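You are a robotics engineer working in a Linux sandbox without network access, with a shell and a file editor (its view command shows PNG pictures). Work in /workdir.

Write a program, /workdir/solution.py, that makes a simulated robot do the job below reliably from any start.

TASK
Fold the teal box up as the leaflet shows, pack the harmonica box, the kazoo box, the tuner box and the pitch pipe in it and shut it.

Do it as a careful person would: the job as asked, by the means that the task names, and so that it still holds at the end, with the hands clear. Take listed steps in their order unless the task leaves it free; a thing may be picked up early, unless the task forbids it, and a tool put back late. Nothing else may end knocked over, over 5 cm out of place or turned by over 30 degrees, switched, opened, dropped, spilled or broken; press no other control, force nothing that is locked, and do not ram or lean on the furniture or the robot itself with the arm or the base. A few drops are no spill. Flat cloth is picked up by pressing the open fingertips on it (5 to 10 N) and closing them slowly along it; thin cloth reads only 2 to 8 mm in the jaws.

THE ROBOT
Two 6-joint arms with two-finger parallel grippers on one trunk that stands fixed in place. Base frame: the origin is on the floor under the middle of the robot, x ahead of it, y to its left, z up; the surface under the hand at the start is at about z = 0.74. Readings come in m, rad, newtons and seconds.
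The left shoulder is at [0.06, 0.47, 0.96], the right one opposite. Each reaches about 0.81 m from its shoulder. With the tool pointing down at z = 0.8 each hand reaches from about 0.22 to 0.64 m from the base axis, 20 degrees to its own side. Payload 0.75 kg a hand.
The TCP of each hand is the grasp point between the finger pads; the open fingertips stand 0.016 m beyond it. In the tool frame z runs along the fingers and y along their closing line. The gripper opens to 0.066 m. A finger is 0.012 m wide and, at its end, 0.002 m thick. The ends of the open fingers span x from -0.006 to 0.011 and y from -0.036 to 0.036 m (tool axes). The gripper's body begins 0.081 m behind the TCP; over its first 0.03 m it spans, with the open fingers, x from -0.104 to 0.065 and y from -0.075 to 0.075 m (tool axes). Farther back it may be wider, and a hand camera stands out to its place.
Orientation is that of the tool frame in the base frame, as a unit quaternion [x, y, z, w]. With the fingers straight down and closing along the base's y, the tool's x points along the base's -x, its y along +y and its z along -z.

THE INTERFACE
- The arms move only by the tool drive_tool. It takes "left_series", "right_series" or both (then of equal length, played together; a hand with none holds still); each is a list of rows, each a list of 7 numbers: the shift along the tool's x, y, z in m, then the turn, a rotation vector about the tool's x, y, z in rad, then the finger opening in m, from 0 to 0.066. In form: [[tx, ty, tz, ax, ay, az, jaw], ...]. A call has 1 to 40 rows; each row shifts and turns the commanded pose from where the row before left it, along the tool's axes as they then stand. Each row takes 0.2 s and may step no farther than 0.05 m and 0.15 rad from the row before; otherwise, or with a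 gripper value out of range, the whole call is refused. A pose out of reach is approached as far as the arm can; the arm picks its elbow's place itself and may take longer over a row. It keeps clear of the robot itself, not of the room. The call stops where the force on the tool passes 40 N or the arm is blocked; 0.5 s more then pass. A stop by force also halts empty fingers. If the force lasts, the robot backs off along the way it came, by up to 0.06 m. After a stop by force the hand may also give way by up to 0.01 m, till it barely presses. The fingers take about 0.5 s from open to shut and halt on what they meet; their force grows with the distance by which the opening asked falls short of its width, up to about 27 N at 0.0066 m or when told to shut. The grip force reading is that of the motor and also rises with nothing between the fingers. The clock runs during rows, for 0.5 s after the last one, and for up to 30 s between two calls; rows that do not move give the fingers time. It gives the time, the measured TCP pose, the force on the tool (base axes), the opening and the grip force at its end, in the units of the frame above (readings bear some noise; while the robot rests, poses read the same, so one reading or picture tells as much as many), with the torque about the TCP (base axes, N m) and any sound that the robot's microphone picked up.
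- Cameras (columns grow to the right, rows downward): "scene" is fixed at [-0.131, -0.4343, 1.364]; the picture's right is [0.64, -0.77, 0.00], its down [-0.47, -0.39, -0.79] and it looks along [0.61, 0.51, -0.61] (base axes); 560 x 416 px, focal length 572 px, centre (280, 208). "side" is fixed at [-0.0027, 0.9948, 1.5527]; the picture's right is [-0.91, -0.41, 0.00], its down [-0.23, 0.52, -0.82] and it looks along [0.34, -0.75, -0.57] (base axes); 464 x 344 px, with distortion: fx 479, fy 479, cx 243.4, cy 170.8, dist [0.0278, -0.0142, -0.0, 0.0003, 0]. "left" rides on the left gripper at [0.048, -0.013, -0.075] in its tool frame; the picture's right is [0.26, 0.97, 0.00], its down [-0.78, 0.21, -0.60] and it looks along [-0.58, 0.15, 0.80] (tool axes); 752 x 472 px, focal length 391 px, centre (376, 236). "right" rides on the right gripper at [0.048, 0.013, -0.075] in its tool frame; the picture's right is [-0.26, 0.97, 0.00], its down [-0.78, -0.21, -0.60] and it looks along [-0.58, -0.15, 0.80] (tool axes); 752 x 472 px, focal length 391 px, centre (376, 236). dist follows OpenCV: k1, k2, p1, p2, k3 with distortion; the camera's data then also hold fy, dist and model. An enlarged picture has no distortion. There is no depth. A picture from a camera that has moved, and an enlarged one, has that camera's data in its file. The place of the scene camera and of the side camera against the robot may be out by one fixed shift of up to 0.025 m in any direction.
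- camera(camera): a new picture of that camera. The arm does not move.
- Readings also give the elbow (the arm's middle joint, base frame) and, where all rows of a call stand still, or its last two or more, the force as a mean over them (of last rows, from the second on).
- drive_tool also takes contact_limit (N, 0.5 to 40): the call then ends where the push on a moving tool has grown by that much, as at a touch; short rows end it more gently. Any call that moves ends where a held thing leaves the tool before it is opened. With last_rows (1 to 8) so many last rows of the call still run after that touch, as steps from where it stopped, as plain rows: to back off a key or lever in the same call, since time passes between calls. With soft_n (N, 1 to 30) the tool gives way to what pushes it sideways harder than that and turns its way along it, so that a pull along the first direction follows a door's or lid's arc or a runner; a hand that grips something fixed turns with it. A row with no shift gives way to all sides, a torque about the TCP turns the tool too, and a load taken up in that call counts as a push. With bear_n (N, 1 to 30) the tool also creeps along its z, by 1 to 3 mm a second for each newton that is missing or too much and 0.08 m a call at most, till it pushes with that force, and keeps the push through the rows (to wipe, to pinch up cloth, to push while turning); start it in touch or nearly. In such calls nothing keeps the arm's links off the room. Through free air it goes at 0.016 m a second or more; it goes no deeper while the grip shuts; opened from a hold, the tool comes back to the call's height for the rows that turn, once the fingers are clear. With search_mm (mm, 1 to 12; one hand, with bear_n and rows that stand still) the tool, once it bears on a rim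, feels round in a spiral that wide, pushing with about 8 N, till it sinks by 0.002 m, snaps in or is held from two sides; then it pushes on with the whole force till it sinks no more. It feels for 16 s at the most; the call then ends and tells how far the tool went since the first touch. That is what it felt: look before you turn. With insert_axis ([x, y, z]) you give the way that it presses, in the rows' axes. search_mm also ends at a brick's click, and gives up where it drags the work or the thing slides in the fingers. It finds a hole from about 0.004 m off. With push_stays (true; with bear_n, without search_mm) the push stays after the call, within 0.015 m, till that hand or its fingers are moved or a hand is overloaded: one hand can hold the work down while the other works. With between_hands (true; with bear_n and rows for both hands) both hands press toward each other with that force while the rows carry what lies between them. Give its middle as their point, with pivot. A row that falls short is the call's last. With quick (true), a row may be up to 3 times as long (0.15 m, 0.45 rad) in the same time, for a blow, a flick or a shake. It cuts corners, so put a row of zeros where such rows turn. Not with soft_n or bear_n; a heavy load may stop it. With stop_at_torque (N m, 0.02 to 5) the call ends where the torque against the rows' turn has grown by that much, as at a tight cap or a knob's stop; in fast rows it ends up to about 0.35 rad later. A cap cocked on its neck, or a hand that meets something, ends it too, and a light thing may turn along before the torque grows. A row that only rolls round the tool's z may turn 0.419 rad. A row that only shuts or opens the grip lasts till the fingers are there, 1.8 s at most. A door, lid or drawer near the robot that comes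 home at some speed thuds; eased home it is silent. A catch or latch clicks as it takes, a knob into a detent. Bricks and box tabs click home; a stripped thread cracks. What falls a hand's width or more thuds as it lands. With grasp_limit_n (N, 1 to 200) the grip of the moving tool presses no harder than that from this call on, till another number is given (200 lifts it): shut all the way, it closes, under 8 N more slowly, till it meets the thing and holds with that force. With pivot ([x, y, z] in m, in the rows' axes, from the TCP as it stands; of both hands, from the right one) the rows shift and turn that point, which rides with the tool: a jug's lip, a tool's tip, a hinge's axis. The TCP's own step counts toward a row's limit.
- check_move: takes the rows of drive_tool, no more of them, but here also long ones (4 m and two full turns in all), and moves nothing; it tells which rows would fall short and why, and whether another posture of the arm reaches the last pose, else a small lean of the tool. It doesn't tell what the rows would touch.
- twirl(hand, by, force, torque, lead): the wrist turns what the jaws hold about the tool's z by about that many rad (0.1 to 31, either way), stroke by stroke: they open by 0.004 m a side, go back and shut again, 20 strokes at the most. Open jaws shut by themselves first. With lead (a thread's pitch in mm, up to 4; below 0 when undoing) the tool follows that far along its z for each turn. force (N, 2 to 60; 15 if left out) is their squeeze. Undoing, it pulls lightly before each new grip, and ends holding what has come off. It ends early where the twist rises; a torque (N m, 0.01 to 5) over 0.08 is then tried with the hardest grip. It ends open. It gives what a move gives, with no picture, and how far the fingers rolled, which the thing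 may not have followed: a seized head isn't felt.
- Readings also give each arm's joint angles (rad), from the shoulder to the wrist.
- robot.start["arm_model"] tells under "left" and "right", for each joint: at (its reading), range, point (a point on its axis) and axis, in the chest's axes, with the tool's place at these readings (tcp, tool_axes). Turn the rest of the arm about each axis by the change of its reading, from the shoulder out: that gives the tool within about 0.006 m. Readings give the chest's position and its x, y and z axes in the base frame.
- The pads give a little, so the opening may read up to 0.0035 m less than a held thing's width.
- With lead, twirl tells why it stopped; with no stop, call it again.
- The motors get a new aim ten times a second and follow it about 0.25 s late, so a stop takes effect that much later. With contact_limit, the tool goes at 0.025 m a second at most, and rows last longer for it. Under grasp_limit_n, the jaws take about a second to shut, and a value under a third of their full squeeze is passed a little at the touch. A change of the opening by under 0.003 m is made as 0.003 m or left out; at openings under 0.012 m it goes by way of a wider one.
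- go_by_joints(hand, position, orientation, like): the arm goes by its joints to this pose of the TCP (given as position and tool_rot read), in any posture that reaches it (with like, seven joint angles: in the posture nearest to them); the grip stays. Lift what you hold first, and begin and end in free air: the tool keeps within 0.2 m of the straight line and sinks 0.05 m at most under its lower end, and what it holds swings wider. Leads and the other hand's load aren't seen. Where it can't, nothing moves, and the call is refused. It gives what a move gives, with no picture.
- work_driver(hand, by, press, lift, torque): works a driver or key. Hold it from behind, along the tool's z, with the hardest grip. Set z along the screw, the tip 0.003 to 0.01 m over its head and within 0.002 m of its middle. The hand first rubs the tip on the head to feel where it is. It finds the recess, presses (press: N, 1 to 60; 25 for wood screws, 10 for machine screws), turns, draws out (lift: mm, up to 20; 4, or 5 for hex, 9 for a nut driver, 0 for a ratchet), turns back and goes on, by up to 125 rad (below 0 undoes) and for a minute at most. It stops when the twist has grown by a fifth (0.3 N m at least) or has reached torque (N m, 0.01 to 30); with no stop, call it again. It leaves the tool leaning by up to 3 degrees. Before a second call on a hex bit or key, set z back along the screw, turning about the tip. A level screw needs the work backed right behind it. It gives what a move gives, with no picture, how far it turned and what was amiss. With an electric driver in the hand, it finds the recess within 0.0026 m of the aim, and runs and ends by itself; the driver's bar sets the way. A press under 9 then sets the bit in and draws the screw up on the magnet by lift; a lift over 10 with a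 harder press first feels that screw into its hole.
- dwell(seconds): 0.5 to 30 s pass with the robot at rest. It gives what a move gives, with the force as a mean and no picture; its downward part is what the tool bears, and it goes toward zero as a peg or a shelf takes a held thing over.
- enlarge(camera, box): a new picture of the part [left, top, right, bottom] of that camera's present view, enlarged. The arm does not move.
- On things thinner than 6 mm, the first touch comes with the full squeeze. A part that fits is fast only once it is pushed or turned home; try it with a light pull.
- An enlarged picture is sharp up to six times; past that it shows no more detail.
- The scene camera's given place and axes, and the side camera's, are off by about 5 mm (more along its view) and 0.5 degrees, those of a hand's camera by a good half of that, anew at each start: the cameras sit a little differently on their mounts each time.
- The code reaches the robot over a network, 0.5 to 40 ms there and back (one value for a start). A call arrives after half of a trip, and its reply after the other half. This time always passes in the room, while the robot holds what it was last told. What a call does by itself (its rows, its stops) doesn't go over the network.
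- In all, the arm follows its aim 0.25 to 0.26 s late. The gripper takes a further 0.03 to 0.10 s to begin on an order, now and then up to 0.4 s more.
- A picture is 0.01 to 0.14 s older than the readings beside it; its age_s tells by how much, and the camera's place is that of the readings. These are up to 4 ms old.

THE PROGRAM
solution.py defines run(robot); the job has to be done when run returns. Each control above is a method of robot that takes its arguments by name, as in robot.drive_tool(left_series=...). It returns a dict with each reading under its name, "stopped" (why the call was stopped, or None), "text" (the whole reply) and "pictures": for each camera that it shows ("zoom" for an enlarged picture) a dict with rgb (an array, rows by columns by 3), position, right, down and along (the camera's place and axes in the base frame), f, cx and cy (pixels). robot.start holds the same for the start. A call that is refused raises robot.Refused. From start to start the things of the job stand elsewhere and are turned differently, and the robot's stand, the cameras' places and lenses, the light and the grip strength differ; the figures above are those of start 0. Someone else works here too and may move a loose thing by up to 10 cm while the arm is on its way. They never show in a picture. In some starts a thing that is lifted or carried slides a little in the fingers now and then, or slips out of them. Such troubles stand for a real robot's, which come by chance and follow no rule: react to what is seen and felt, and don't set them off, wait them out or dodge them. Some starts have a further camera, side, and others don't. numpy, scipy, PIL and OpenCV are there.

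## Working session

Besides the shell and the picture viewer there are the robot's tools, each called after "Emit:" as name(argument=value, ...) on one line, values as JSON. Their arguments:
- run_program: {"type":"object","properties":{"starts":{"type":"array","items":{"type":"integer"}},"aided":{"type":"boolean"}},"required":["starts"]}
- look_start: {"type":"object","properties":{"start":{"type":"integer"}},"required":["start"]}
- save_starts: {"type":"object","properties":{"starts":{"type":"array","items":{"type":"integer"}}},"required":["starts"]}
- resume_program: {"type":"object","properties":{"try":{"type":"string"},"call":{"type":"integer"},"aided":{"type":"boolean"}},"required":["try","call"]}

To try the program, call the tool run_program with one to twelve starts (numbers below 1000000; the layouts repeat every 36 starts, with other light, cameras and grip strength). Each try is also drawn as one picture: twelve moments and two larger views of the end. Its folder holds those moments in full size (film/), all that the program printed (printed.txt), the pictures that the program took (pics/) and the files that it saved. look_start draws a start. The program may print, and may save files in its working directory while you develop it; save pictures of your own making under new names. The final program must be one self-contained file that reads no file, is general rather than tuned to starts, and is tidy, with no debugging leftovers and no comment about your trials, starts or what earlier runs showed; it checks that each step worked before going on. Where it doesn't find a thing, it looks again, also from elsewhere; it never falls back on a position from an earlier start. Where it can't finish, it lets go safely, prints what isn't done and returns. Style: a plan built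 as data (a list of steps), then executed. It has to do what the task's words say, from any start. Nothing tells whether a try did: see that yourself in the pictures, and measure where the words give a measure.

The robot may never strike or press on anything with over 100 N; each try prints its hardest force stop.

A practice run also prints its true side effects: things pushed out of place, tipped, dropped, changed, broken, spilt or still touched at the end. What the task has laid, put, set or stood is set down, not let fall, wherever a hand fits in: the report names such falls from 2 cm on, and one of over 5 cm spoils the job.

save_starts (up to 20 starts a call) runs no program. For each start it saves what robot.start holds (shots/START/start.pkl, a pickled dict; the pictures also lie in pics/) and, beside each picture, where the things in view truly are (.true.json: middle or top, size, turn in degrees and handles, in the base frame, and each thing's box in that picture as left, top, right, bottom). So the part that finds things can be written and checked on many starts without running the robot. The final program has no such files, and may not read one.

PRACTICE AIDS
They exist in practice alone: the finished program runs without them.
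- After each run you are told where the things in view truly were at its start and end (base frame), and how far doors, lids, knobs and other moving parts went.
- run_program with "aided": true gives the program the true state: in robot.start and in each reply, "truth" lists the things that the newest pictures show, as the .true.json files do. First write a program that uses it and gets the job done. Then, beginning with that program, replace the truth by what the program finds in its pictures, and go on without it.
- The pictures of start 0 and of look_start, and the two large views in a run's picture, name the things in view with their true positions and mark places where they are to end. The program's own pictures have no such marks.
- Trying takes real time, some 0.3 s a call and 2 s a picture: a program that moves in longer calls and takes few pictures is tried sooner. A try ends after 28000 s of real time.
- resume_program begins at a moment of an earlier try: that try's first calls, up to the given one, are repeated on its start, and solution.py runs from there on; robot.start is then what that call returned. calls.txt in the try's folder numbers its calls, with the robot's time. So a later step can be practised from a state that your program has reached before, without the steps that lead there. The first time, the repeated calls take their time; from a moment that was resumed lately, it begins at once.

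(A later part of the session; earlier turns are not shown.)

```bash
cd /workdir && sed -n 420,820p job.py
```

```text
        depth, width = np.array([sin(lean), cos(lean)]) @ d, np.array([-cos(lean), sin(lean)]) @ d
        return (width - TAPER * depth)[depth >= min(0, depth[-1])].max()

    def lean_for(self, u, angle, depth):
        d = self.face(angle, self.length) - [u, 3.5]
        return atan2(d[1], -d[0]) - np.degrees(np.arcsin(min(1, depth / np.hypot(*d))))

    def stand(self, u, lean, press):
        """Set the inner finger down and press; gives the push to ask for from now on."""
        self.job.go('left', self.mark(1, u, 62, lean, 66))
        self.move(self.mark(1, u, 11, lean, 66))
        self.job.settle('left')
        self.move(self.mark(1, u, 3.5, lean, 66, pace=0.004), self.mark(1, u, 3.5, lean, 66, push=(0, press)))
        self.job.touched = self.tip(1)[1] - 3.2  #D
        self.F.p[2] += np.clip(self.tip(1)[1] - 3.2, -4, 4) / 1000
        self.move(self.mark(1, u, 3.5, lean, 66, push=(0, press)))
        return press + np.clip(press + 6 - self.job.last['left_ft_force'][2], -5, 5)

    def stroke(self, start, goal):
        """Catch the edge on the outer finger and roll about the inner one; gives the angle that should remain."""
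        edge = self.face(start, self.length)
        depth, lean0 = max(edge[1] - 3.5, -1), np.interp(start, [2, 12], [-2.3, 0])
        press = self.stand(61 + edge[0], lean0, 17 * self.need)
        u = self.tip(1)[0]
        g = self.span(u, start, lean0)
        jaws = 62.9, g - 3, g - 6.1, g - np.interp(start, [12, 30], [9.2, 6.1])
        self.move(*[self.mark(1, u, 3.5, lean0, max(jaw, g), jaw, (2, press)) for jaw in jaws],
                  grasp_limit_n=self.need * np.interp(start, [3, 12, 30], [10, 7, 6]))
        log('    touch z %.1f press %.0f F %.0f u %.1f gap %.1f of %.1f grip %.0f' % (self.job.touched, press, self.job.last['left_ft_force'][2], self.tip(1)[0] - u, self.job.gap('left'), g, self.job.last['left_grip_force']))  #D
        self.F = self.F.sub(self.tip(-1)[0] - (u - g + 0.7) if start < 25 else self.tip(1)[0] - u, 0, 0)
        u = self.tip(1)[0]
        angles = np.r_[np.arange(start, goal, 2), goal]
        leans = np.array([self.lean_for(u, a, depth) for a in angles])
        leans -= (leans[0] - lean0) * np.clip(1 - (angles - start) / 30, 0, 1)
        way = np.array([(a, lean, self.span(u, a, lean)) for a, lean in zip(angles, leans)])
        way = way[np.logical_and.accumulate((leans <= 42) & (angles <= leans + 86))]
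        cost = np.r_[0, np.cumsum(np.maximum(np.abs(np.diff(way[:, 1])) / 4, np.diff(way[:, 0]) / 6))]
        rows = zip(*[np.interp(np.linspace(0, cost[-1], int(np.ceil(cost[-1])) + 1)[1:], cost, column) for column in way.T])
        self.move(*[self.mark(1, u, 3.5, lean, g, g - np.interp(a, [30, 70, 110], [16, 8, 3]), (2, press + 0.05 * lean), 0.04)
                    for a, lean, g in rows])
        self.job.state('  fold %.0f' % way[-1, 0], 'gap %.1f of %.1f' % (self.job.gap('left'), way[-1, 2]))  #D
        rest, u = rest_after(way[-1, 0]), self.tip(1)[0]
        back = [w for w in way[::-3] if w[0] >= rest - 8]
        self.move(*[self.mark(1, u, 3.5, lean, min(66, g + 2), None, (0, np.interp(a, [rest, rest + 20], [3, 8])))
                    for a, lean, g in back], self.mark(1, u, 11, back[-1][1], min(66, back[-1][2] + 4)))
        self.move((None, None, OPEN), (self.job.arm['left'].target()[0] + 0.05 * UP,))
        return rest

    def lay(self, start, goal):
        """Take the panel by its edge, bear down on it and lay it over; gives the angle that should remain."""
        r, lean0, rest = self.length - 9, max(-10, start - 86), rest_after(goal)

        def lean(a):
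            return np.clip(a - 84, lean0, np.interp(a, [150, 170], [42, 20]))

        def on(a, push, gap=2):
            return self.mark(-1, *self.face(a, r), lean(a), gap, gap if gap > 2 else 0, push)

        def load(a):
            return np.interp(a, [75, 100, 130, 145, 165], [1, 4, 5, 6, 3]), np.interp(a, [70, 95, 125, 145], [5, 14, 15, 20])

        def ease(a):
            return 0, load(a)[1] * np.interp(a, [rest, rest + 25, goal], [0.2, 0.65, 0.8])

        self.job.go('left', self.mark(0, self.face(start, self.length)[0] + 3, self.length + 14, lean0, 36))
        self.move(self.mark(0, *(self.face(start, r) + [1.5, 0]), lean0, 30))
        self.job.settle('left')
        self.move(on(start, (0, 0)), on(start, (0, 0)), grasp_limit_n=200)
        self.move(*[on(a, load(a)) for a in np.linspace(start, 132, 14)])
        self.move(*[on(a, load(a), np.interp(a, [132, 138], [6, 15])) for a in np.linspace(132, goal, 10)])
        self.job.state('  laid %.0f' % goal)  #D
        self.move(*[on(a, ease(a), 15) for a in np.linspace(goal, 134, 5)], on(132, ease(132)), on(132, ease(132)))
        self.move(*[on(a, ease(a)) for a in np.linspace(132, rest, 12)])
        self.move(self.mark(0, *self.face(rest, r), lean(rest), 36), self.mark(0, 0, self.length + 20, 0, 36))
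        return rest


def side_fork(job, sx, box):
    return Fork(job, box.sub(96.5 * sx, 0, 90 + 90 * sx), -sx)


def crease(job, name, fork_at, stroked, wanted, farthest=125, laid=0):
    """Bend a panel, stroke by stroke and at last by laying it over, till it stays at the wanted angle."""
    before, firmer = -90, 1
    for _ in range(12):
        fork = fork_at(job.box)
        spot = job.box.local(fork.F.at(-10, 0, 15))
        job.inspect('left', spot, name, heading=fork.F.yaw - job.box.yaw - 90 * fork.flip)
        fork, angle = fork_at(job.box), job.angle(name)
        if angle >= wanted:
            return
        if angle < before + 2:
            firmer, stroked = min(firmer + 0.1, 1.45 / fork.need), stroked - 4 * (laid > 0)
        before = angle
        fork.need *= firmer
        job.expect({name: (angle + 15, 15)})
        if angle < stroked:
            rest = fork.stroke(0, 38) if angle < 3.5 else fork.stroke(angle, farthest)
        else:
            rest, laid, wanted = fork.lay(angle, laid), min(laid + 6, 172), wanted - 1.5
        job.stir()
        job.expect({name: (max(angle, rest - 5), 9)})
        if 'side' in name and rest > 70:
            job.expect({name.replace('side', ear): (-6, 7) for ear in ('front ear', 'back ear')})
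    raise Failed('the %s does not stay bent' % name)


def raise_side(job, sx):
    if sx < 0 and job.angle('left side') < 30:
        draw_near(job)
    crease(job, SIDE[sx] + 'side', lambda box: side_fork(job, sx, box), 52, 77, laid=152)


def bend_inner_wall(job):
    crease(job, 'inner wall', lambda box: Fork(job, box.sub(0, -124.6, 90), 1, 53.7), 11, 11, 88)


def fold_wing(job, sx):
    crease(job, SIDE[sx] + 'lid wing', lambda box: Fork(job, box.sub(92.5 * sx, 211, 90 + 90 * sx), -sx, 39.5, 1.25), 50, 86, laid=166)


def fold_flap(job):
    crease(job, 'lid flap', lambda box: Fork(job, box.sub(0, 267.5, -90), -1, 39.8, 1.3), 48, 48, 108)


# ---- the ears and the front ----

def swing_ear(job, sx):
    """Grip a front ear from above and swing it in, while the right hand holds the blank."""
    name, wall = SIDE[sx] + 'front ear', SIDE[sx] + 'side'

    def on(a, gap, higher=0):
        def axes(tilt, a):
            up, inward = np.array([sx * cos(tilt), 0, sin(tilt)]), np.array([-sx * sin(tilt), 0, cos(tilt)])
            return up, np.array([0, -cos(a), 0]) + sin(a) * inward
        tilt = np.interp(a, [-8, 70], [side, min(side + 3, 86)])
        up, x = axes(np.interp(a, [-8, 70], [87, tilt]), min(a, 145))
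        R = box.R @ np.array([sx * x, np.cross(-up, sx * x), -up]).T
        up, out = axes(tilt, a)
        return tcp(box.at(*([sx * 96.5, -73.3, 1.5 + higher] + 29 * up + 35 * out)), R), R, gap / 1000

    for goal in (155, 160, 165, None):
        job.inspect('left', (sx * 85, -85, 25), name, wall, height=100, heading=-60)
        box, start, side = job.box, job.angle(name), job.angle(wall)
        if start > 68:
            return job.park('left')
        if goal is None:
            raise Failed('the %s springs back' % name)
        job.park('left')
        hold(job, 'right', box.at(-sx * 70, -165), 10)
        job.go('left', on(start, 36, 45))
        job.move('left', on(start, 36, 24))
        job.settle('left')
        job.move('left', on(start, 36, -3), on(start, 36), on(start, 0), on(start, 0), on(start, 0, 4), grasp_limit_n=200)
        job.move('left', *[on(a, 0, 4) for a in np.linspace(start, goal, 24)])
        job.state('  swung', 'gap %.1f' % job.gap('left'))  #D
        rest = rest_after(goal)
        job.move('left', *[on(a, 0, 4) for a in np.linspace(goal, rest, 10)])
        job.move('left', on(rest, 0), on(rest, 26), on(rest, 26), on(rest, 26, 45))
        job.park('left')
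        job.rise('right')
        job.park('right')
        job.stir()
        job.expect({name: (rest - 5, 12)})


def front_section(wall, top, inner, r):
    """Outer face of the front wall, the wall top and the inner wall up to r, in the front's section."""
    p, points = np.array([0, 1.5]), []
    for angle, length in ((wall, 48.1), (wall + top, 6.9), (wall + top + inner, r)):
        along, out = np.array([-cos(angle), sin(angle)]), np.array([-sin(angle), -cos(angle)])
        points += [p + 1.5 * out + u * length * along for u in np.linspace(0, 1, 25)]
        p = p + length * along
    return np.array(points)


def push_front_over(job, box, wall, top):
    """The right fingertips take the front up and over while the left hand holds the floor down."""
    F, leaning = box.sub(-66, -76.5, 90), box.R @ Rx(-25) @ Rz(-90) @ DOWN
    heading = max(F.yaw - 12, job.heading('right', F.p) + 11)

    def anchor(z, push=0, pace=None):
        return tcp(box.at(-45, 15, z), leaning), leaning, 0, -push * UP, pace

    def on(u, z, tilt, push=(0, 0), corner=1):
        R = Rz(heading) @ Ry(-tilt) @ Rz(180) @ DOWN
        return F.at(u, 0, z) - R @ [0.002 + 0.005 * corner, 0, 0.016], R, 0, F.R @ [push[0], 0, -push[1]]

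    def under(wall, top, inner, depth, tilt, inward=0, down=0, clear=0):
        total = wall + top + inner
        slope, corner = min(180 - total, 73 + tilt), np.sign(180 - tilt - total)
        spot = front_section(wall, top, inner, 46.8)[-1] - (depth + 5 - 5 * corner) * np.array([cos(slope), sin(slope)])
        return on(*(spot + clear * np.array([-sin(slope), cos(slope)])), tilt, (inward, down), corner)

    def follow(keys):
        for pair in zip(keys, keys[1:]):
            job.move('right', *[under(*key) for key in between(pair, 6)])
            job.state('  up %d,%d' % tuple(pair[1][:2]), job.felt('right'))  #D

    job.bear('left', anchor, 4, 23, 86)
    job.go('right', on(min(-50, front_section(wall, top, 0, 46.8)[-1, 0] - 14), 70 + wall, 25))
    while True:
        edge = front_section(wall, top, 0, 46.8)[-1]
        depth = min(20, edge[1] - 6)
        first = (wall, top, 0, depth, 25, 0, 0)
        job.move('right', under(*first, 14) if wall + top > 75 else on(edge[0] - 14, edge[1] - depth, 25))
        job.settle('right')
        job.move('right', under(*first))
        if depth > 17:
            break
        follow([first, (wall + 14, top + 19, 9, depth, 28, 2, -2), (42, top + 18, 8, depth, 30, 2, -1), (16, top + 2, 0, depth, 25, 0, 0)])
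        wall, top = 15, top + 2
        job.move('right', on(*(front_section(wall, top, 0, 46.8)[-1] - [20, depth]), 25))
    more = next((more for more in range(0, 12, 2) if job.can('right', [under(89, 86, 10, depth, 40 + more)], 0.02)), 12)
    top = min(top + 16, 78)
    follow([first, (min(wall + 26, 72), top, 6, depth, 32, 4, -1), (88, top, 6, depth, 45, 4, 0),
            (87, max(55, top + 4), 9, depth, 43 + more / 2, 3, 4), (84, 84, 10, depth, 40 + more, -1, PAR('rp', 8))])
    job.move('left', STILL, anchor(16))
    job.freeze('right', 3)


def pinched(job):
    """Where the box is while the left hand pinches its front."""
    job.expect_box(Frame(job.tip('left'), job.box.yaw).sub(-66, 73, 0), 0.005)
    job.expect(FRONT_SHUT)
    job.gaze('right', job.box.at(-70, -60, 30), 120)
    job.look('right')
    return job.box


def curl_inner_wall(job):
    """The left hand takes the front over from the right one, rolls the inner wall down and squeezes it home."""
    box = job.box
    job.move('left', (box.at(-30, 45, 85),), (box.at(20, 45, 90),), (box.at(20, 20, 110), box.R @ DOWN, OPEN))
    job.stir(0.005)
    job.expect(FRONT_HELD)
    job.look('left')
    job.expect(FRONT_AJAR[2])
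    box = job.box
    fork, clicks = Fork(job, box.sub(66, -76.5, 90), 1), job.clicks

    def on(wall, top, inner, lean, clear, down, higher=0):
        P = front_section(wall, top, inner, PAR('r', 30))
        down *= PAR('dn', 1)
        d = (P - P[-1]).T
        depth, width = np.array([sin(lean), cos(lean)]) @ d, np.array([-cos(lean), sin(lean)]) @ d
        span = (width - TAPER * depth)[depth >= -1].max()
        return fork.mark(1, P[-1, 0], P[-1, 1] + higher, lean, span + max(clear, 0), span + clear, (0, down))

    def astride(lean, gap, z, jaw, down=0):
        depth = (51 - z) / cos(lean) - gap * sin(lean)
        return fork.mark(1, -1.5 + (gap + TAPER * depth) * cos(lean) - depth * sin(lean), z, lean, gap, jaw, (0, down))

    keys = [(89, 78, 8, -16, 8, 0), (88, 82, 10, -16, 1, 5), (85, 84, 10, -16, 0, 6), (87, 90, 20, -5, 0, 8), (88, 90, 34, 0, -2, 9),
            (90, 90, 52, 9, -4, 7)]
    fork.move((box.at(66, 10, 125), fork.mark(0, 0, 0, 5, 0)[1], 0.04))
    job.snap(), job.state('  freed', job.felt('right'))  #D
    fork.move(on(*keys[0], 50), on(*keys[0], 18))
    job.settle('left')
    job.snap(), job.state('  above', job.felt('right'))  #D
    fork.move(on(*keys[0]), *[on(*key) for key in between(keys[:2], 4)], grasp_limit_n=200)
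    job.snap(), job.state('  taken', 'gap %.1f %s %s' % (job.gap('left'), job.felt('left'), job.felt('right')))  #D
    job.rise('right', 0.018)
    job.move('right', (job.arm['right'].target()[0] + box.R @ [-0.02, -0.07, 0.04],))
    job.park('right')
    for attempt in range(3):
        fork.move(*[on(*key) for key in between([keys[1], (85 - 3 * attempt, *keys[2][1:])], 3)])
        job.state('  eased', 'gap %.1f' % job.gap('left'))  #D
        fork.move(*[on(*key) for key in between(keys[2:], 5)])
        job.state('  down', 'z %.1f' % fork.tip(1)[1])  #D
        if fork.tip(1)[1] < 36:
            break
        fork.move(*[on(*key) for key in between(keys[:0:-1], 2)])
    else:
        raise Failed('the inner wall catches on the ears')
    for _ in range(5):
        job.state('  curl', 'gap %.1f' % job.gap('left'))  #D
        gap = job.gap('left')
        if gap < 12:
            break
        fork.move(astride(16, gap + 3, 8, gap + 3), astride(16, gap + 3, 8, gap + 3))
        fork.move(*[astride(16 - 11 * u, max(9, gap - 12 * u), 8 + 4 * u, 0) for u in np.linspace(0, 1, 7)])
    for aside in (None, 0, 3, -3):
        fork.move(astride(5, job.gap('left'), 10, 0))
        if aside is not None:
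            pin(job, pinched(job).sub(0, 2 + aside, 0), -60, 55, 24, 30)
            job.state('  pinned', job.felt('right')), job.snap()  #D
        fork.move(astride(16, job.gap('left'), 8, 0, 8))
        job.state('  seat', 'gap %.1f' % job.gap('left'))  #D
        if aside is not None:
            unpin(job)
        if job.clicks > clicks:
            break
    p, R = job.arm['left'].target()
    fork.move((p, R, 0.016, np.zeros(3)), (p, R, 0.03), (p, R, 0.05), (p + 0.07 * UP, fork.mark(0, 0, 0, 0, 0)[1]))


def front_state(wall, inner, sides, ears):
    return {'front wall': wall, 'inner wall': inner, 'left side': sides, 'right side': sides, 'left front ear': ears, 'right front ear': ears}


FRONT_SHUT = front_state((90, 2), (179, 3), (89, 2), (90, 1))
FRONT_HELD = front_state((85, 4), (100, 10), (87, 4), (91, 4))
FRONT_AJAR = [front_state((wall, 12), (inner, 15), (80, 5), (79, 6)) for wall, inner in ((20, 20), (45, 45), (45, 85))]


def close_front(job):
    job.inspect('left', (0, -115, 20), 'front wall', 'inner wall', height=110, heading=0)
    box, wall, top = job.box, job.angle('front wall'), job.angle('inner wall')
    if wall > 82 and top > 168:
        return
    job.expect(FRONT_AJAR[1])
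    push_front_over(job, box, wall, top)
    job.snap()  #D
    curl_inner_wall(job)
    job.stir()
    job.tell('left', (0, -80, 30), 130, FRONT_SHUT, *FRONT_AJAR)
    job.inspect('left', (0, -75, 30), 'front wall', height=110, heading=0)
    if job.angle('front wall') < 82 or job.angle('inner wall') < 168:
        raise Failed('the inner wall is not in its slots')


def seat_tabs(job):
    """Press the wall top flat, which drives the tabs home."""
    box = job.box
    R = box.R @ Rz(-90) @ DOWN

    for x in (53, -53):
        job.bear('left', lambda z, push=0, pace=None: (tcp(box.at(x, -72.5, z), R), R, 0, -push * UP, pace), 52, 29, 30)
        job.rise('left', 0.03)
    job.stir(0.001)
    job.inspect('left', (0, -75, 30), 'front wall', height=110, heading=0)
    if job.angle('front wall') < 82:
        raise Failed('the front wall has sprung open')


def pin(job, box, x, height=51, force=17, tilt=40):
    """The right fingertips hold the box down by its wall top."""
    R = box.R @ Rz(75) @ Ry(-tilt) @ DOWN

    def on(z, push=0, pace=None):
        return box.at(x, -73, z) - R @ [0.007, 0, 0.016], R, 0, -push * UP, pace
    job.bear('right', on, height, force, 40)


def unpin(job):
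    job.rise('right', 0.06)
    job.park('right')


def sweep_ear(job, sx, wanted=85.5):
    """Push a back ear round with the shut fingertips."""
    name = SIDE[sx] + 'back ear'

    def on(a, z=33, clear=0):
        along, out = np.array([-sx * sin(a), cos(a)]), np.array([sx * cos(a), sin(a)])
        R = box.R @ DOWN
        return tcp(box.at(*(np.array([96.5 * sx, 73.3]) + 38 * along + (12 + clear) * out), z), R), R, 0

    for goal in (173, 176, 179, None):
        job.inspect('left', (sx * 85, 80, 25), name, height=100, heading=-60)
        box, start = job.box, job.angle(name)
        if start > (wanted if goal else 84):
            return
        if goal is None:
            raise Failed('the %s springs back' % name)
        pin(job, box, 20)
        job.go('left', on(start, 85, 7))
        job.move('left', on(start, 56, 7))
        job.settle('left')
        job.move('left', on(start, 33, 7), *[on(a) for a in np.linspace(start, goal, 2 + int((goal - start) / 9))])
        job.state('  swept')  #D
        job.move('left', *[on(a) for a in np.linspace(goal, 82, 8)], on(82, 85))
        unpin(job)
        job.stir()
        job.expect({name: (86, 10)})


# ---- the back and the lid ----

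def back_section(wall, lid, flap, r, off=1.5):
    """A point r along the flap, off from its middle toward its outer face, in the box's y and z."""
    def along(a):
        return np.array([cos(a), sin(a)])
    return [76.5, 1.5] + 48 * along(wall) + 143 * along(wall + lid) + r * along(wall + lid + flap) + off * along(wall + lid + flap - 90)


def lid_state(wall, lid, flap):
    return {'back wall': wall, 'lid': lid, 'lid flap': flap}


LID_SHUT = lid_state((88, 3), (92, 4), (87, 3))
LID_AJAR = [lid_state((wall, 10), (lid, 12), (flap, 10)) for wall, lid, flap in ((45, 10, 55), (45, 40, 62), (70, 50, 62), (85, 75, 90))]
BACK_OPEN = [{'back wall': (wall, 8), 'lid': (lid, 4 + lid / 5)} for wall, lid in ((32, 1), (22, 18), (8, 38), (2, 1))]


def raise_back(job):
    """Lift the lid by its flap, then get the fingertips under it and push the back wall upright."""
    job.inspect('left', (0, 230, 30), 'lid flap', height=130, heading=0)
    box, flap = job.box, job.angle('lid flap')
    fork, R = Fork(job, box.sub(0, 0, -90), -1), box.R @ Rx(-50) @ Rz(-90) @ DOWN
```

```bash
cd /workdir && sed -n 820,1200p job.py; cat dev.py exp.py
```

```text
    fork, R = Fork(job, box.sub(0, 0, -90), -1), box.R @ Rx(-50) @ Rz(-90) @ DOWN

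    def on(wall, lid, bent, gap, r=20):
        y, z = back_section(wall, lid, bent, r, 0)
        return fork.mark(0, -y, z, wall + lid + bent - 90, gap)

    def under(wall, radius, push=0):
        P = box.at(10, 76.5 + radius * cos(wall), 1.5 + radius * sin(wall))
        return P - R @ [-0.005, 0, 0.016], R, 0, box.R @ [0, -push * sin(wall), push * cos(wall)]

    def lift():
        y, held = back_section(0, 0, flap, 22, 0)[0], max(flap, 58)
        job.go('left', fork.mark(0, -y, 90, -25, 50))
        fork.move(fork.mark(0, -y, 55, -25, 50))
        job.settle('left')
        fork.move(fork.mark(0, 3 - y, 22, -25, 50))
        fork.move(on(0, 0, held, 0), on(0, 0, held, 0), grasp_limit_n=200)
        keys = [(0, 0, held), (22, 8, flap), (62, 6, flap - 10), (24, 0, flap)]
        fork.move(*[on(*key, 0) for key in between(keys[:3], 6)], holding=True)
        job.state('  lifted', 'gap %.1f' % job.gap('left'))  #D
        fork.move(*[on(*key, 0) for key in between(keys[2:], 6)], on(24, 0, flap, 45), on(24, 0, flap, 45), on(24, 0, flap, 45, 70))
        job.state('  lowered')  #D

    pin(job, box, 10)
    if back_section(job.angle('back wall'), job.angle('lid'), 0, 0)[1] < 50:
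        lift()
    job.go('left', under(32, 270))
    job.move('left', under(12, 215), under(12, 170))
    job.move('left', *[under(*key) for key in between([(12, 170, 0), (50, 170, 2), (96, 168, 2)], 6)])
    job.state('  upright')  #D
    job.move('left', *[under(*key) for key in between([(96, 168, 2), (30, 170, 0)], 8)], under(30, 240))
    job.park('left')
    unpin(job)
    job.stir()
    job.tell('right', (0, 60, 30), 130, *BACK_OPEN)
    job.inspect('right', (0, 60, 30), 'back wall', 'lid', height=130)
    if job.angle('back wall') < 15:
        job.park('right')
        for sx in SIDE:
            sweep_ear(job, sx, 88)
        raise Failed('the back wall has not risen')


def shut_lid(job):
    """The left hand brings the lid over; the right one bends the flap in and presses the lid home."""
    job.inspect('right', (0, 60, 30), 'back wall', 'lid', height=130)
    job.park('right')
    box, wall, lid, flap, x = job.box, job.angle('back wall') - 8, job.angle('lid'), job.angle('lid flap'), -20
    R, across = box.R @ Rx(40) @ DOWN, np.array([cos(40), sin(40)])

    def left(P, push=(0, 0, 0), pace=None, tilt=40, jaw=0.06):
        Q = box.R @ Rx(-tilt) @ Rz(90) @ DOWN
        return tcp(box.at(*P), Q), Q, jaw, box.R @ push, pace

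    def on_lid(wall, lid, clear=0):
        a = wall + lid
        tilt = np.interp(a, [100, 140], [55, 48])
        spot = back_section(wall, lid, 0, -28, 1.5 + 5 * abs(cos(a - tilt)) + clear)
        return left((38, *spot), 2 * np.array([0, -sin(a), cos(a)]), None, tilt, 0)

    def right(middle, push=(0, 0)):
        return tcp(box.at(x, *middle), R), R, 0.031, box.R @ [0, *push]

    def astride(lid, bent, inward=0, down=0, clear=0):
        return right(back_section(90, lid, bent, 19) + 16.5 * across + clear * np.array([-sin(40), cos(40)]), (inward, -down))

    def tuck(keys, more=0):
        job.both(*zip(*[(left((x, 82 - more, 42), (0, -key[2], 0)), astride(*key)) for key in between(keys, 4)]))
        job.state('  tuck', 'left %.1f miss %s' % (box.local(job.tip('left'))[1], (1000 * box.R.T @ (job.arm['right'].target()[0] - job.arm['right'].pose()[0])).round(1)))  #D
        return 1000 * (job.arm['right'].pose()[0] - job.arm['right'].target()[0])[2]

    def pressing(y, z, gap, down):
        Q = box.R @ Rx(22) @ DOWN
        return tcp(box.at(x, y, z), Q, 1, gap / 1000), Q, gap / 1000, -down * UP, 0.005

    def bring_over():
        pin(job, box, 20)
        start = on_lid(wall, lid)
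        job.go('left', (start[0] + box.R @ [0, 0.05, 0.09], *start[1:3]))
        job.move('left', (start[0] + box.R @ [0, 0.03, 0],), start)
        keys = [(wall, lid), (max(wall, 60), lid + 4), (90, min(lid + 10, 53)), (90, 53)]
        job.move('left', *[on_lid(*key) for key in between(keys, 5)])
        job.state('  over')  #D
        job.move('right', STILL, (job.arm['right'].target()[0] + box.R @ [0, -0.04, 0.025],), right((-130, 130)), astride(54, flap, clear=18))
        job.settle('right')
        job.move('right', astride(54, flap), astride(55, flap + 8, 0, 1), astride(56, flap + 16, 1, 2))
        job.state('  both')  #D
        job.move('left', on_lid(90, 54, 20), left((35, 70, 140)), left((20, 110, 80)), left((x, 100, 42)))

    def tuck_flap():
        tuck([(56, flap + 16, 1, 2), (60, 92, 4, 3), (66, 118, 6, 3)])
        more = np.clip(box.local(job.tip('left'))[1] - 83, 0, 8)
        for _ in range(3):
            if tuck([(66, 118, 6, 3), (76, 114, 6, 3), (81, 104, 5, 3)], more) < 5:
                break
            more += 3
            tuck([(78, 110, 5, 3), (66, 118, 6, 2)], more)
        job.both([left((x, 82, 42))], [pressing(-37, 75, 31, 2), pressing(-38, 75, 46, 2), *[pressing(-39, 75, 62, 2)] * 2])
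        job.state('  opened')  #D

    tucked = wall + lid > 152
    if tucked:
        job.go('left', left((x, 110, 110)))
        job.move('left', left((x, 100, 42)))
    else:
        job.expect(LID_AJAR[1])
        bring_over()
    job.settle('left')
    job.move('left', left((x, 82, 42), pace=0.006))
    job.state('  behind')  #D
    if tucked:
        job.go('right', pressing(-39, 100, 62, 0))
    else:
        tuck_flap()
    job.both([left((x, 82, 42), pace=0.001), left((x, 79, 42), (0, -2, 0), 0.001)], [pressing(-42, 51, 62, 8)])
    job.state('  pressed', 'tip %s' % box.local(job.tip('right', 1)).round(1))  #D
    job.move('left', left((x, 100, 42)), left((0, 110, 100)))
    job.rise('right', 0.06)
    job.park('left', 'right')
    job.stir()
    job.expect({'left lid wing': (91, 3), 'right lid wing': (91, 3)})
    job.tell('left', (0, 20, 50), 200, LID_SHUT, *LID_AJAR)
    job.park('left')
    job.inspect('right', (0, 0, 30), 'lid', height=180)
    job.park('right')
    if job.angle('back wall') + job.angle('lid') < 175:
        raise Failed('the lid stands open')


# ---- the goods ----

# Width, length and height (mm), the colour to go by, the place in the box, how far the hand may lean there,
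# and how far before its middle the thing is gripped.
GOODS = {'harmonica box': ((34, 108, 23), hue_score(0, 18), (53, 5), 33, 8),
         'kazoo box': ((30, 100, 22), hue_score(57, 14), (7, 5), 33, 8),
         'tuner box': ((44, 62, 22), hue_score(220, 22), (-46, 31), 33, 17),
         'pitch pipe': ((48, 48, 19), metal_score, (-46, -30), 18, 0)}


def in_box(job, p):
    return (np.abs(job.box.local(p)[:2]) < [96, 76]).all()


def resting_at(job, p, yaw):
    """The frame of a thing that lies at p: on the board, in the box or on the table."""
    return Frame(p, yaw, TABLE + (0.003 if in_box(job, p) else 0.008 * (overlap(job, p[None]) > -5)))


def spot_good(job, name, views, near, radius, turns, cell):
    """Where a thing is in the views, or None."""
    size, score = GOODS[name][:2]
    solid, yaws = near.solid(*size), np.arange(-turns, turns + 1, 1500 * cell)
    if size[0] == size[1]:
        solid, yaws = near.all([(24 * cos(a), 24 * sin(a), size[2]) for a in range(0, 360, 15)]), [0]
    for view in views:
        for ground in (job.board.solid(300, 130, 8), job.box.solid(190, 150, 45)):
            view.paint(view.coloured_ground, ground, 1)
        view.paint(view.open, job.box.sub(0, -73, 0).solid(197, 10, 51), 0, 7)
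    shift, yaw, merit = match(views, [solid], score, near.at(0, 0, size[2]), radius, yaws, cell)
    found = resting_at(job, near.p + shift, near.yaw + yaw)
    job.report_good(name, found, merit, cell)  #D
    return found if merit > 0.3 else None


def find_good(job, name):
    """Look over the board and round about it, then closely at the thing."""
    size = GOODS[name][0]
    for wide in (0, 1, 2):
        if wide or not job.goods.get(name):
            spots = [job.board.at(x, y) for x in (-90, 90) for y in ((-90, 90) if wide else (0,))] + [job.box.p] * (wide > 0)
            views = []
            for P in spots:
                job.gaze('right', P, 190 + 30 * wide, job.heading('right', P) + 50 * (wide > 1), -5)
                views.append(job.view('right'))
            middle = resting_at(job, job.board.p + (job.box.p - job.board.p) * 0.3 * (wide > 0), 0)
            found = [spot_good(job, name, some, middle, 0.2 + 0.07 * wide, 90, 0.004) for some in [views] + [[view] for view in views]]
            job.goods[name] = next((F for F in found if F), None)
        for _ in range(3):
            near = job.goods[name]
            if near is None:
                break
            heading = job.heading('right', near.p)
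            near = Frame(near.p, heading - 90 if size[0] == size[1] else (near.yaw - heading + 160) % 180 - 160 + heading, near.p[2])
            job.gaze('right', near.at(0, 0, size[2]), 105, near.yaw + 90, -10)
            view = job.view('right')
            found = spot_good(job, name, [view], near, 0.12, 90, 0.004)
            job.goods[name] = found = found and spot_good(job, name, [view], found, 0.012, 9, 0.001)
            if found and np.linalg.norm(found.p - near.p) < 0.02 and abs(found.yaw - near.yaw) < 20:
                return found
    raise Failed('cannot find the ' + name)


def astride_good(F, tilt, z=0, gap=0, pace=None):
    R = F.R @ Rx(tilt) @ Rz(90) @ DOWN
    return tcp(F.at(0, 0, 8 + z), R), R, min(66, gap) / 1000, None, pace


def over_wall(F):
    return 62 - 1000 * (F.p[2] - TABLE)


def least_tilt(job, F, spare=0.018):
    return next((tilt for tilt in range(0, 46, 3)
                 if job.can('right', [astride_good(F, tilt, z) for z in (0, over_wall(F))], spare)), 90)


def grip_for(job, here):
    """The most upright grip that reaches a thing, turned against it if need be; gives its frame and tilt."""
    toward = np.sign(job.heading('right', here.p) - 90 - here.yaw)
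    for spare in (0.018, 0.01, 0.003):
        for skew, most in ((0, 30), (10, 33), (20, 45), (27, 45)):
            grip = here.sub(0, 0, toward * skew)
            tilt = least_tilt(job, grip, spare)
            if tilt <= most:
                return grip, tilt
    return None, 90


def take(job, size, grip, tilt):
    """Grip a thing and lift it; tells whether it is held."""
    wide = size[0] + (14 if in_box(job, grip.p) else 26)
    job.go('right', astride_good(grip, tilt, over_wall(grip), wide))
    job.move('right', astride_good(grip, tilt, 25, wide))
    job.settle('right')
    job.move('right', astride_good(grip, tilt, 0, wide, 0.012))
    if grip.local(job.tip('right'))[2] < size[2] - 5:
        job.move('right', *[astride_good(grip, tilt)] * 2, grasp_limit_n=200)
        job.state('  gripped', 'tilt %d gap %.1f grip %.0f' % (tilt, job.gap('right'), job.last['right_grip_force']))  #D
        if 15 < job.gap('right') < size[0] + 6:
            job.move('right', astride_good(grip, tilt, over_wall(grip)), holding=True)
            return job.gap('right') > 15
    job.move('right', astride_good(grip, tilt, 4, wide), astride_good(grip, tilt, over_wall(grip), wide))
    return False


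def set_down(job, there, tilt):
    """Lower what is held and let go of it, unless it is lost on the way."""
    job.move('right', astride_good(there, tilt, 28), holding=True)
    job.settle('right')
    job.move('right', astride_good(there, tilt, 5, 0, 0.012), astride_good(there, tilt, 0, 0, 0.003), holding=True)
    loose = job.gap('right') + 7
    job.move('right', *[astride_good(there, tilt, 0, loose)] * 2, astride_good(there, tilt, 25, loose, 0.012),
             astride_good(there, tilt, over_wall(there) + 10, loose))


def place_in_box(job, name):
    there = job.box.sub(*GOODS[name][2], 0)
    return Frame(there.p, there.yaw, TABLE + 0.003)


def lies_right(job, name, found):
    size, there = GOODS[name][0], place_in_box(job, name)
    off, turned = there.local(found.p), abs((found.yaw - there.yaw + 90) % 180 - 90) * (size[0] != size[1])
    room = min(10, GOODS[name][2][1] - size[1] / 2 + 59)
    return abs(off[0]) + size[1] / 2 * sin(turned) < 13 and -room < off[1] < 18


def stays_put(job):
    """Whether the left camera, posted behind the lid, still finds the box where it was."""
    before = job.box
    job.stir(0.002)
    return job.look('left') and np.linalg.norm(job.box.p - before.p) < 0.02


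def pack(job, name):
    """Bring a thing to its place in the box; one that lies far away is first set down where another one lay."""
    size, _, _, steepest, before = GOODS[name]
    job.inspect('left', (0, 80, 30), height=220, heading=-90)
    for attempt in range(6):
        here = find_good(job, name)
        if lies_right(job, name, here) or (attempt > 2 and in_box(job, here.p)):
            return
        grip, tilt = grip_for(job, here.sub(0, -before, 0))
        if grip is None:
            if in_box(job, here.p):
                return
            raise Failed('the %s is out of reach' % name)
        there = place_in_box(job, name).sub(0, -before, 0)
        needed = min(least_tilt(job, there), max(steepest, least_tilt(job, there, 0.004)))
        if needed > steepest + 9:
            raise Failed('the box is out of reach')
        stages = [F for F in job.cleared if least_tilt(job, F) < tilt - 6]
        direct = tilt <= steepest + 6 or attempt > 1 or not stages
        if not direct:
            there = min(stages, key=lambda F: least_tilt(job, F)).sub(0, -before, 0)
        if not take(job, size, grip, max(tilt, needed - 4) if direct else tilt):
            continue
        tilt = max(needed, min(tilt, steepest)) if direct else tilt
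        job.travel('right', astride_good(there, tilt, over_wall(there)), holding=True)
        if job.gap('right') < 15:
            job.goods[name] = resting_at(job, job.tip('right'), here.yaw)
            continue
        if direct and not stays_put(job):
            job.go('right', astride_good(grip, tilt, over_wall(grip)))
            set_down(job, grip, tilt)
            raise Failed('the box is not where it was')
        set_down(job, there, tilt)
        job.goods[name] = there.sub(0, before, 0)
        if direct and not in_box(job, here.p):
            job.cleared.append(here)
    raise Failed('the %s does not get into the box' % name)


def check_goods(job):
    job.inspect('right', (0, 0, 20), height=130)
    view = job.view('right')
    for name in GOODS:
        found = spot_good(job, name, [view], place_in_box(job, name), 0.06, 90, 0.003)
        if not (found and in_box(job, found.p)):
            pack(job, name)
    job.park('left')


# What is done, where the box has to stand for it, and how.
PLAN = [
    ('find the blank', None, find_blank),
    ('sight the left hand', None, calibrate, 'left'),
    ('sight the right hand', None, calibrate, 'right'),
    ('find the board', None, find_board),
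    ('raise the left side', None, raise_side, -1),
    ('raise the right side', FOR_SIDE, raise_side, 1),
    ('turn the left front ear in', FOR_EARS, swing_ear, -1),
    ('turn the right front ear in', FOR_EARS, swing_ear, 1),
    ('bend the inner wall', None, bend_inner_wall),
    ('raise the front wall and roll the inner wall over', FOR_FRONT, close_front),
    ('press the tabs home', None, seat_tabs),
    ('turn the left back ear in', FOR_LID, sweep_ear, -1),
    ('turn the right back ear in', None, sweep_ear, 1),
    ('fold the left wing', None, fold_wing, -1),
    ('fold the right wing', None, fold_wing, 1),
    ('fold the flap', None, fold_flap),
    ('raise the back wall', FOR_PACKING, raise_back),
    *[('pack the ' + name, STILL_THERE, pack, name) for name in GOODS],
    ('see that all is packed', STILL_THERE, check_goods),
    ('shut the lid', STILL_THERE, shut_lid)]
TRIES = 4


def let_go(job):
    """Open the hands a little, lift them clear and park them."""
    for hand in HANDS:
        try:
            if np.linalg.norm(job.arm[hand].pose()[0] - PARK[hand][0]) > 0.03:
                job.sync(hand)
                job.play({hand: [(job.arm[hand].goal, min(OPEN, job.gap(hand) / 1000 + 0.016), np.zeros(3))] * 2})
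                job.rise(hand, max(0.01, TABLE + 0.15 - job.tip(hand)[2]))
                job.park(hand)
        except (Failed, Unreachable, job.robot.Refused) as trouble:
            print('The %s hand cannot go to its parking place: %s' % (hand, trouble))


def carry_out(job, place, step, *args):
    """Do one step; when it fails, clear the hands, find the box anew and try again."""
    for attempt in range(TRIES):
        try:
            if attempt and job.board:
                job.stir(0.008)
                job.inspect('left', (0, -20, 20), height=170)
                job.park('left')
            if place:
                carry(job, *place)
            return step(job, *args)
        except (Failed, Unreachable, job.robot.Refused) as trouble:
            job.trouble(trouble)  #D
            let_go(job)
            if attempt == TRIES - 1:
                raise Failed(trouble)


def run(robot):
    job = Job(robot)
    for k, (what, place, step, *args) in enumerate(PLAN):
        try:
            carry_out(job, place, step, *args)
        except Failed as trouble:
            print('Could not %s: %s. Not done: %s.' % (what, trouble, '; '.join(entry[0] for entry in PLAN[k:])))
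            return
    print('The box is folded, packed and shut.')
import pickle,os,traceback,time
_P=dict(kv.split('=') for kv in os.environ.get('PAR','').split())
def PAR(k,v): return float(_P.get(k,v))
LOG=open('log.txt','w')
def log(*a):
    print(*[np.round(x,3) if isinstance(x,(np.ndarray,float,np.floating)) else x for x in a],file=LOG); LOG.flush()
SH={'left side':'LS','right side':'RS','front wall':'FW','back wall':'BW','left front ear':'LF','right front ear':'RF','left back ear':'LB','right back ear':'RB','wall top':'WT','inner wall':'IW','lid':'LID','lid flap':'FL','left lid wing':'LW','right lid wing':'RW'}
RESCUE=False
class Dev(Job):
    def __init__(s,robot):
        s.truth={}; s.cur=set(); s.seen={}; s.n=0; s.local=getattr(robot,'local',False) is True; s.rec=[]
        Job.__init__(s,robot)
    def note(s,r):
        for t in r.get('truth',[]): s.truth[t['name']]=t
        if 'truth' in r: s.cur={t['name'] for t in r['truth']}
        if r.get('pictures'): s.pics=r['pictures']
        if r['stopped']: log('   STOP',r['stopped'][:110])
        for l in r['text'].split('\n'):
            if l.startswith(('heard','TOUCH','CLICK')): log('   SOUND',l[:120])
        return Job.note(s,r)
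    def cam(s,c):
        if not s.local: s.view(c)
    def view(s,c):
        v=Job.view(s,c); s.n+=1
        if s.local:
            v.crossings=lambda at,normal,reach:np.zeros((len(at),4)); return v
        s.rec.append(dict(camera=c,reply={k:x for k,x in s.last.items() if k not in('pictures','text')},picture={k:x for k,x in s.pics[c].items() if k!='rgb'},x=s.belief.x.copy(),P=s.belief.P.astype(np.float32)))
        return v
    def dump(s):
        if not s.local: pickle.dump(dict(rec=s.rec,gain=s.gain,start={k:x for k,x in s.robot.start.items() if k!='pictures'}),open('rec.pkl','wb'))
    def true_x(s):
        x=s.belief.x.copy()
        if 'teal box' in s.cur: t=s.truth['teal box']; x[24:27]=[*t['centre'][:2],np.radians(t['yaw'])]
        for k,n in enumerate(CREASES):
            if 'teal box '+n in s.cur: x[27+k]=np.radians(s.truth['teal box '+n]['now'])
        return x
    def state(s,tag,extra=''):
        o=[]
        if 'teal box' in s.truth:
            t=s.truth['teal box']; at=np.array([t['centre'][0]*1000,t['centre'][1]*1000,t['yaw']])
            if np.abs(at-s.seen.get('at',0)).max()>2: s.seen['at']=at; o.append('box %d,%d,%d'%tuple(at))
            if t['tilt']: o.append('tilt%d'%t['tilt'])
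        for k,v in SH.items():
            if 'teal box '+k in s.truth:
                a=s.truth['teal box '+k]['now']
                if abs(a-s.seen.get(v,0))>2.5: s.seen[v]=a; o.append('%s=%.0f'%(v,a))
        log('%.0f'%s.last['clock'],tag,*o,extra)
    def felt(s,h): a=s.arm[h]; return '%s F%s miss%s'%(h[0],np.round(s.box.R.T@s.last[h+'_ft_force']).astype(int),np.round(1000*s.box.R.T@(a.pose()[0]-a.target()[0])).astype(int))
    def snap(s):
        if 'RESUME' in globals():
            for c in s.gain:
                if c not in HANDS:
                    v=s.first[c]; u=v.pixels(s.box.at(0,-50,30))[0]; w=v.f*0.15/v.pixels(s.box.at(0,-50,30))[1]
                    s.note(s.robot.enlarge(camera=c,box=[int(max(0,u[0]-w)),int(max(0,u[1]-w*.75)),int(u[0]+w),int(u[1]+w*.75)]))
    def trouble(s,e): s.state('TROUBLE',' | '.join('%s:%d'%(f.name,f.lineno) for f in traceback.extract_tb(e.__traceback__)[1:])+' '+repr(e)[:300])
    def tell(s,*a):
        Job.tell(s,*a)
        if s.local: s.belief.x=s.true_x()
    def look(s,hand,*creases):
        if s.local: s.belief.x=s.true_x()
        ok=Job.look(s,hand,*creases); view,fit=s.shown
        if s.local: s.belief.x=s.true_x(); s.belief.x[:24]=0; s.arm['left'].offset=s.arm['right'].offset=np.zeros(6)
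        else: s.rec[-1].update(creases=creases,ok=ok)
        d=s.true_x()-s.belief.x if 'teal box' in s.cur else 0*fit.x; e=-np.degrees(d[27:41]); e[2]+=e[1]; e[1]=0; sd=np.degrees(np.sqrt(np.diag(fit.P))[27:41])
        arm=s.arm[hand]; G=np.zeros((3,47)); G[:,Belief.ARM[hand].start:Belief.ARM[hand].start+6]=arm.jacobian(arm.q)[2][:3]; G[:2,24:26]=-np.eye(2)
        s.state('look%d %s%s %d/%d'%(s.n,hand[0],'' if ok else ' BAD' if not fit.good else ' UNSEEN',fit.found.sum(),len(fit.found)),
            '| '+' '.join('%s=%.0f~%.1f'%(SH[c],s.angle(c),sd[CREASES.index(c)]) for c in creases)+' sd%.1f'%(1000*np.sqrt(np.diag(G@fit.P@G.T).max()))+
            (' err %.0f,%.0f,%.0f '%(-1000*d[24],-1000*d[25],-np.degrees(d[26]))+' '.join('%s%+.0f'%(SH[c],x) for c,x in zip(CREASES,e) if abs(x)>(2 if c in creases else 6)) if 'teal box' in s.cur and not s.local else ''))
        if RESCUE and ok and not s.local and 'teal box' in s.cur and s.last['clock']>60:
            for c in creases:
                k=CREASES.index(c)
                if abs(e[k])>7: log('   RESCUE',c); s.expect(c,s.angle(c)-e[k],2)
        return ok
    def report_board(s):
        if 'goods board' in s.truth:
            t=s.truth['goods board']; log('board at',s.board.p[:2],s.board.yaw,'err',1000*(s.board.p[:2]-t['centre'][:2]),(s.board.yaw-t['yaw'])%180-90)
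    def report_good(s,name,F,merit,cell):
        t=s.truth.get(name)
        log('   spot%d %s cell %d merit %.2f'%(s.n,name,cell*1000,merit),*(('err',(1000*(F.p[:2]-t['centre'][:2])).round(0),round((F.yaw-t['yaw'])%180-90),'z',t['centre'][2],'tilt',t['tilt']) if t else (F.p,F.yaw)))
_find_board,_spot_good=find_board,spot_good
def local_board(job):
    t=job.truth['goods board']; job.board=Frame(t['centre'],t['yaw']+90)
    for x in (-70,70): job.gaze('right',job.board.at(x,0),190,tilt=-5)
    job.park('right'); job.report_board(); job.edge=min(job.board.solid(300,130,8)[:,0].min(),job.box.all(footprint(job))[:,0].min())
def spot_good(job,name,views,near,*a):
    if not job.local: return _spot_good(job,name,views,near,*a)
    t=job.truth[name]; return resting_at(job,np.array(t['centre']),near.yaw if 'pipe' in name else near.yaw+(t['yaw']-near.yaw)%180-90)
def run(robot):
    job,plan=resume(robot) if 'RESUME' in globals() else (Dev(robot),list(enumerate(PLAN)))
    if job.local and 'setup' in globals(): plan=setup(job,plan)
    try:
        for k,(what,place,step,*args) in [p for p in plan if p[0]<=PAR('last',LAST)]:
            if job.local and step is find_board: step=local_board
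            job.seen.clear(); job.state('== %d %s'%(k,what))
            carry_out(job,place,step,*args); job.dump()
        job.seen.clear(); job.state('== END')
    except Exception as e:
        log('FAILED',' | '.join('%s:%d'%(f.name,f.lineno) for f in traceback.extract_tb(e.__traceback__)),repr(e)[:400]); job.seen.clear(); job.state('== END')
    job.dump()
    for h in HANDS: log(h,1000*job.belief.x[Belief.ARM[h]].round(4))
LAST=99
if "first" in _P: TRIES=int(PAR("tries",1))
def setup(job,plan):
    first=int(PAR('first',0))
    if not first: return plan
    f={}
    if first>5: f.update(LS=PAR('S',81),RS=PAR('S',81)+2,LB=-7,RB=-10)
    if first>7: f.update(LF=77,RF=77)
    if first>10: f.update(LS=(90,82),RS=(90,82),LF=(90,77),RF=(90,77),FW=(90,45),WT=(90,50),IW=(90,55))
    if first>12: f.update(LB=87,RB=87)
    if first>15: f.update(LW=91,RW=91,FL=52)
    if first>16: f.update(BW=33)
    f.update({k:PAR(k,0) for k in('BW','LID','LB','RB') if k in _P})
    if 'FW' in _P: f.update(FW=PAR('FW',0),WT=PAR('WT',0),IW=PAR('IW',0))
    if first>10: job.robot.latch()
    job.robot.setfold(**f); job.note(job.robot.reply()); job.belief.x=job.true_x(); job.park('right','left'); local_board(job); job.robot.trace=int(PAR('trace',0))
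    return [p for p in plan if first<=p[0] and p[0] not in eval(_P.get('skip','[]'))]
```

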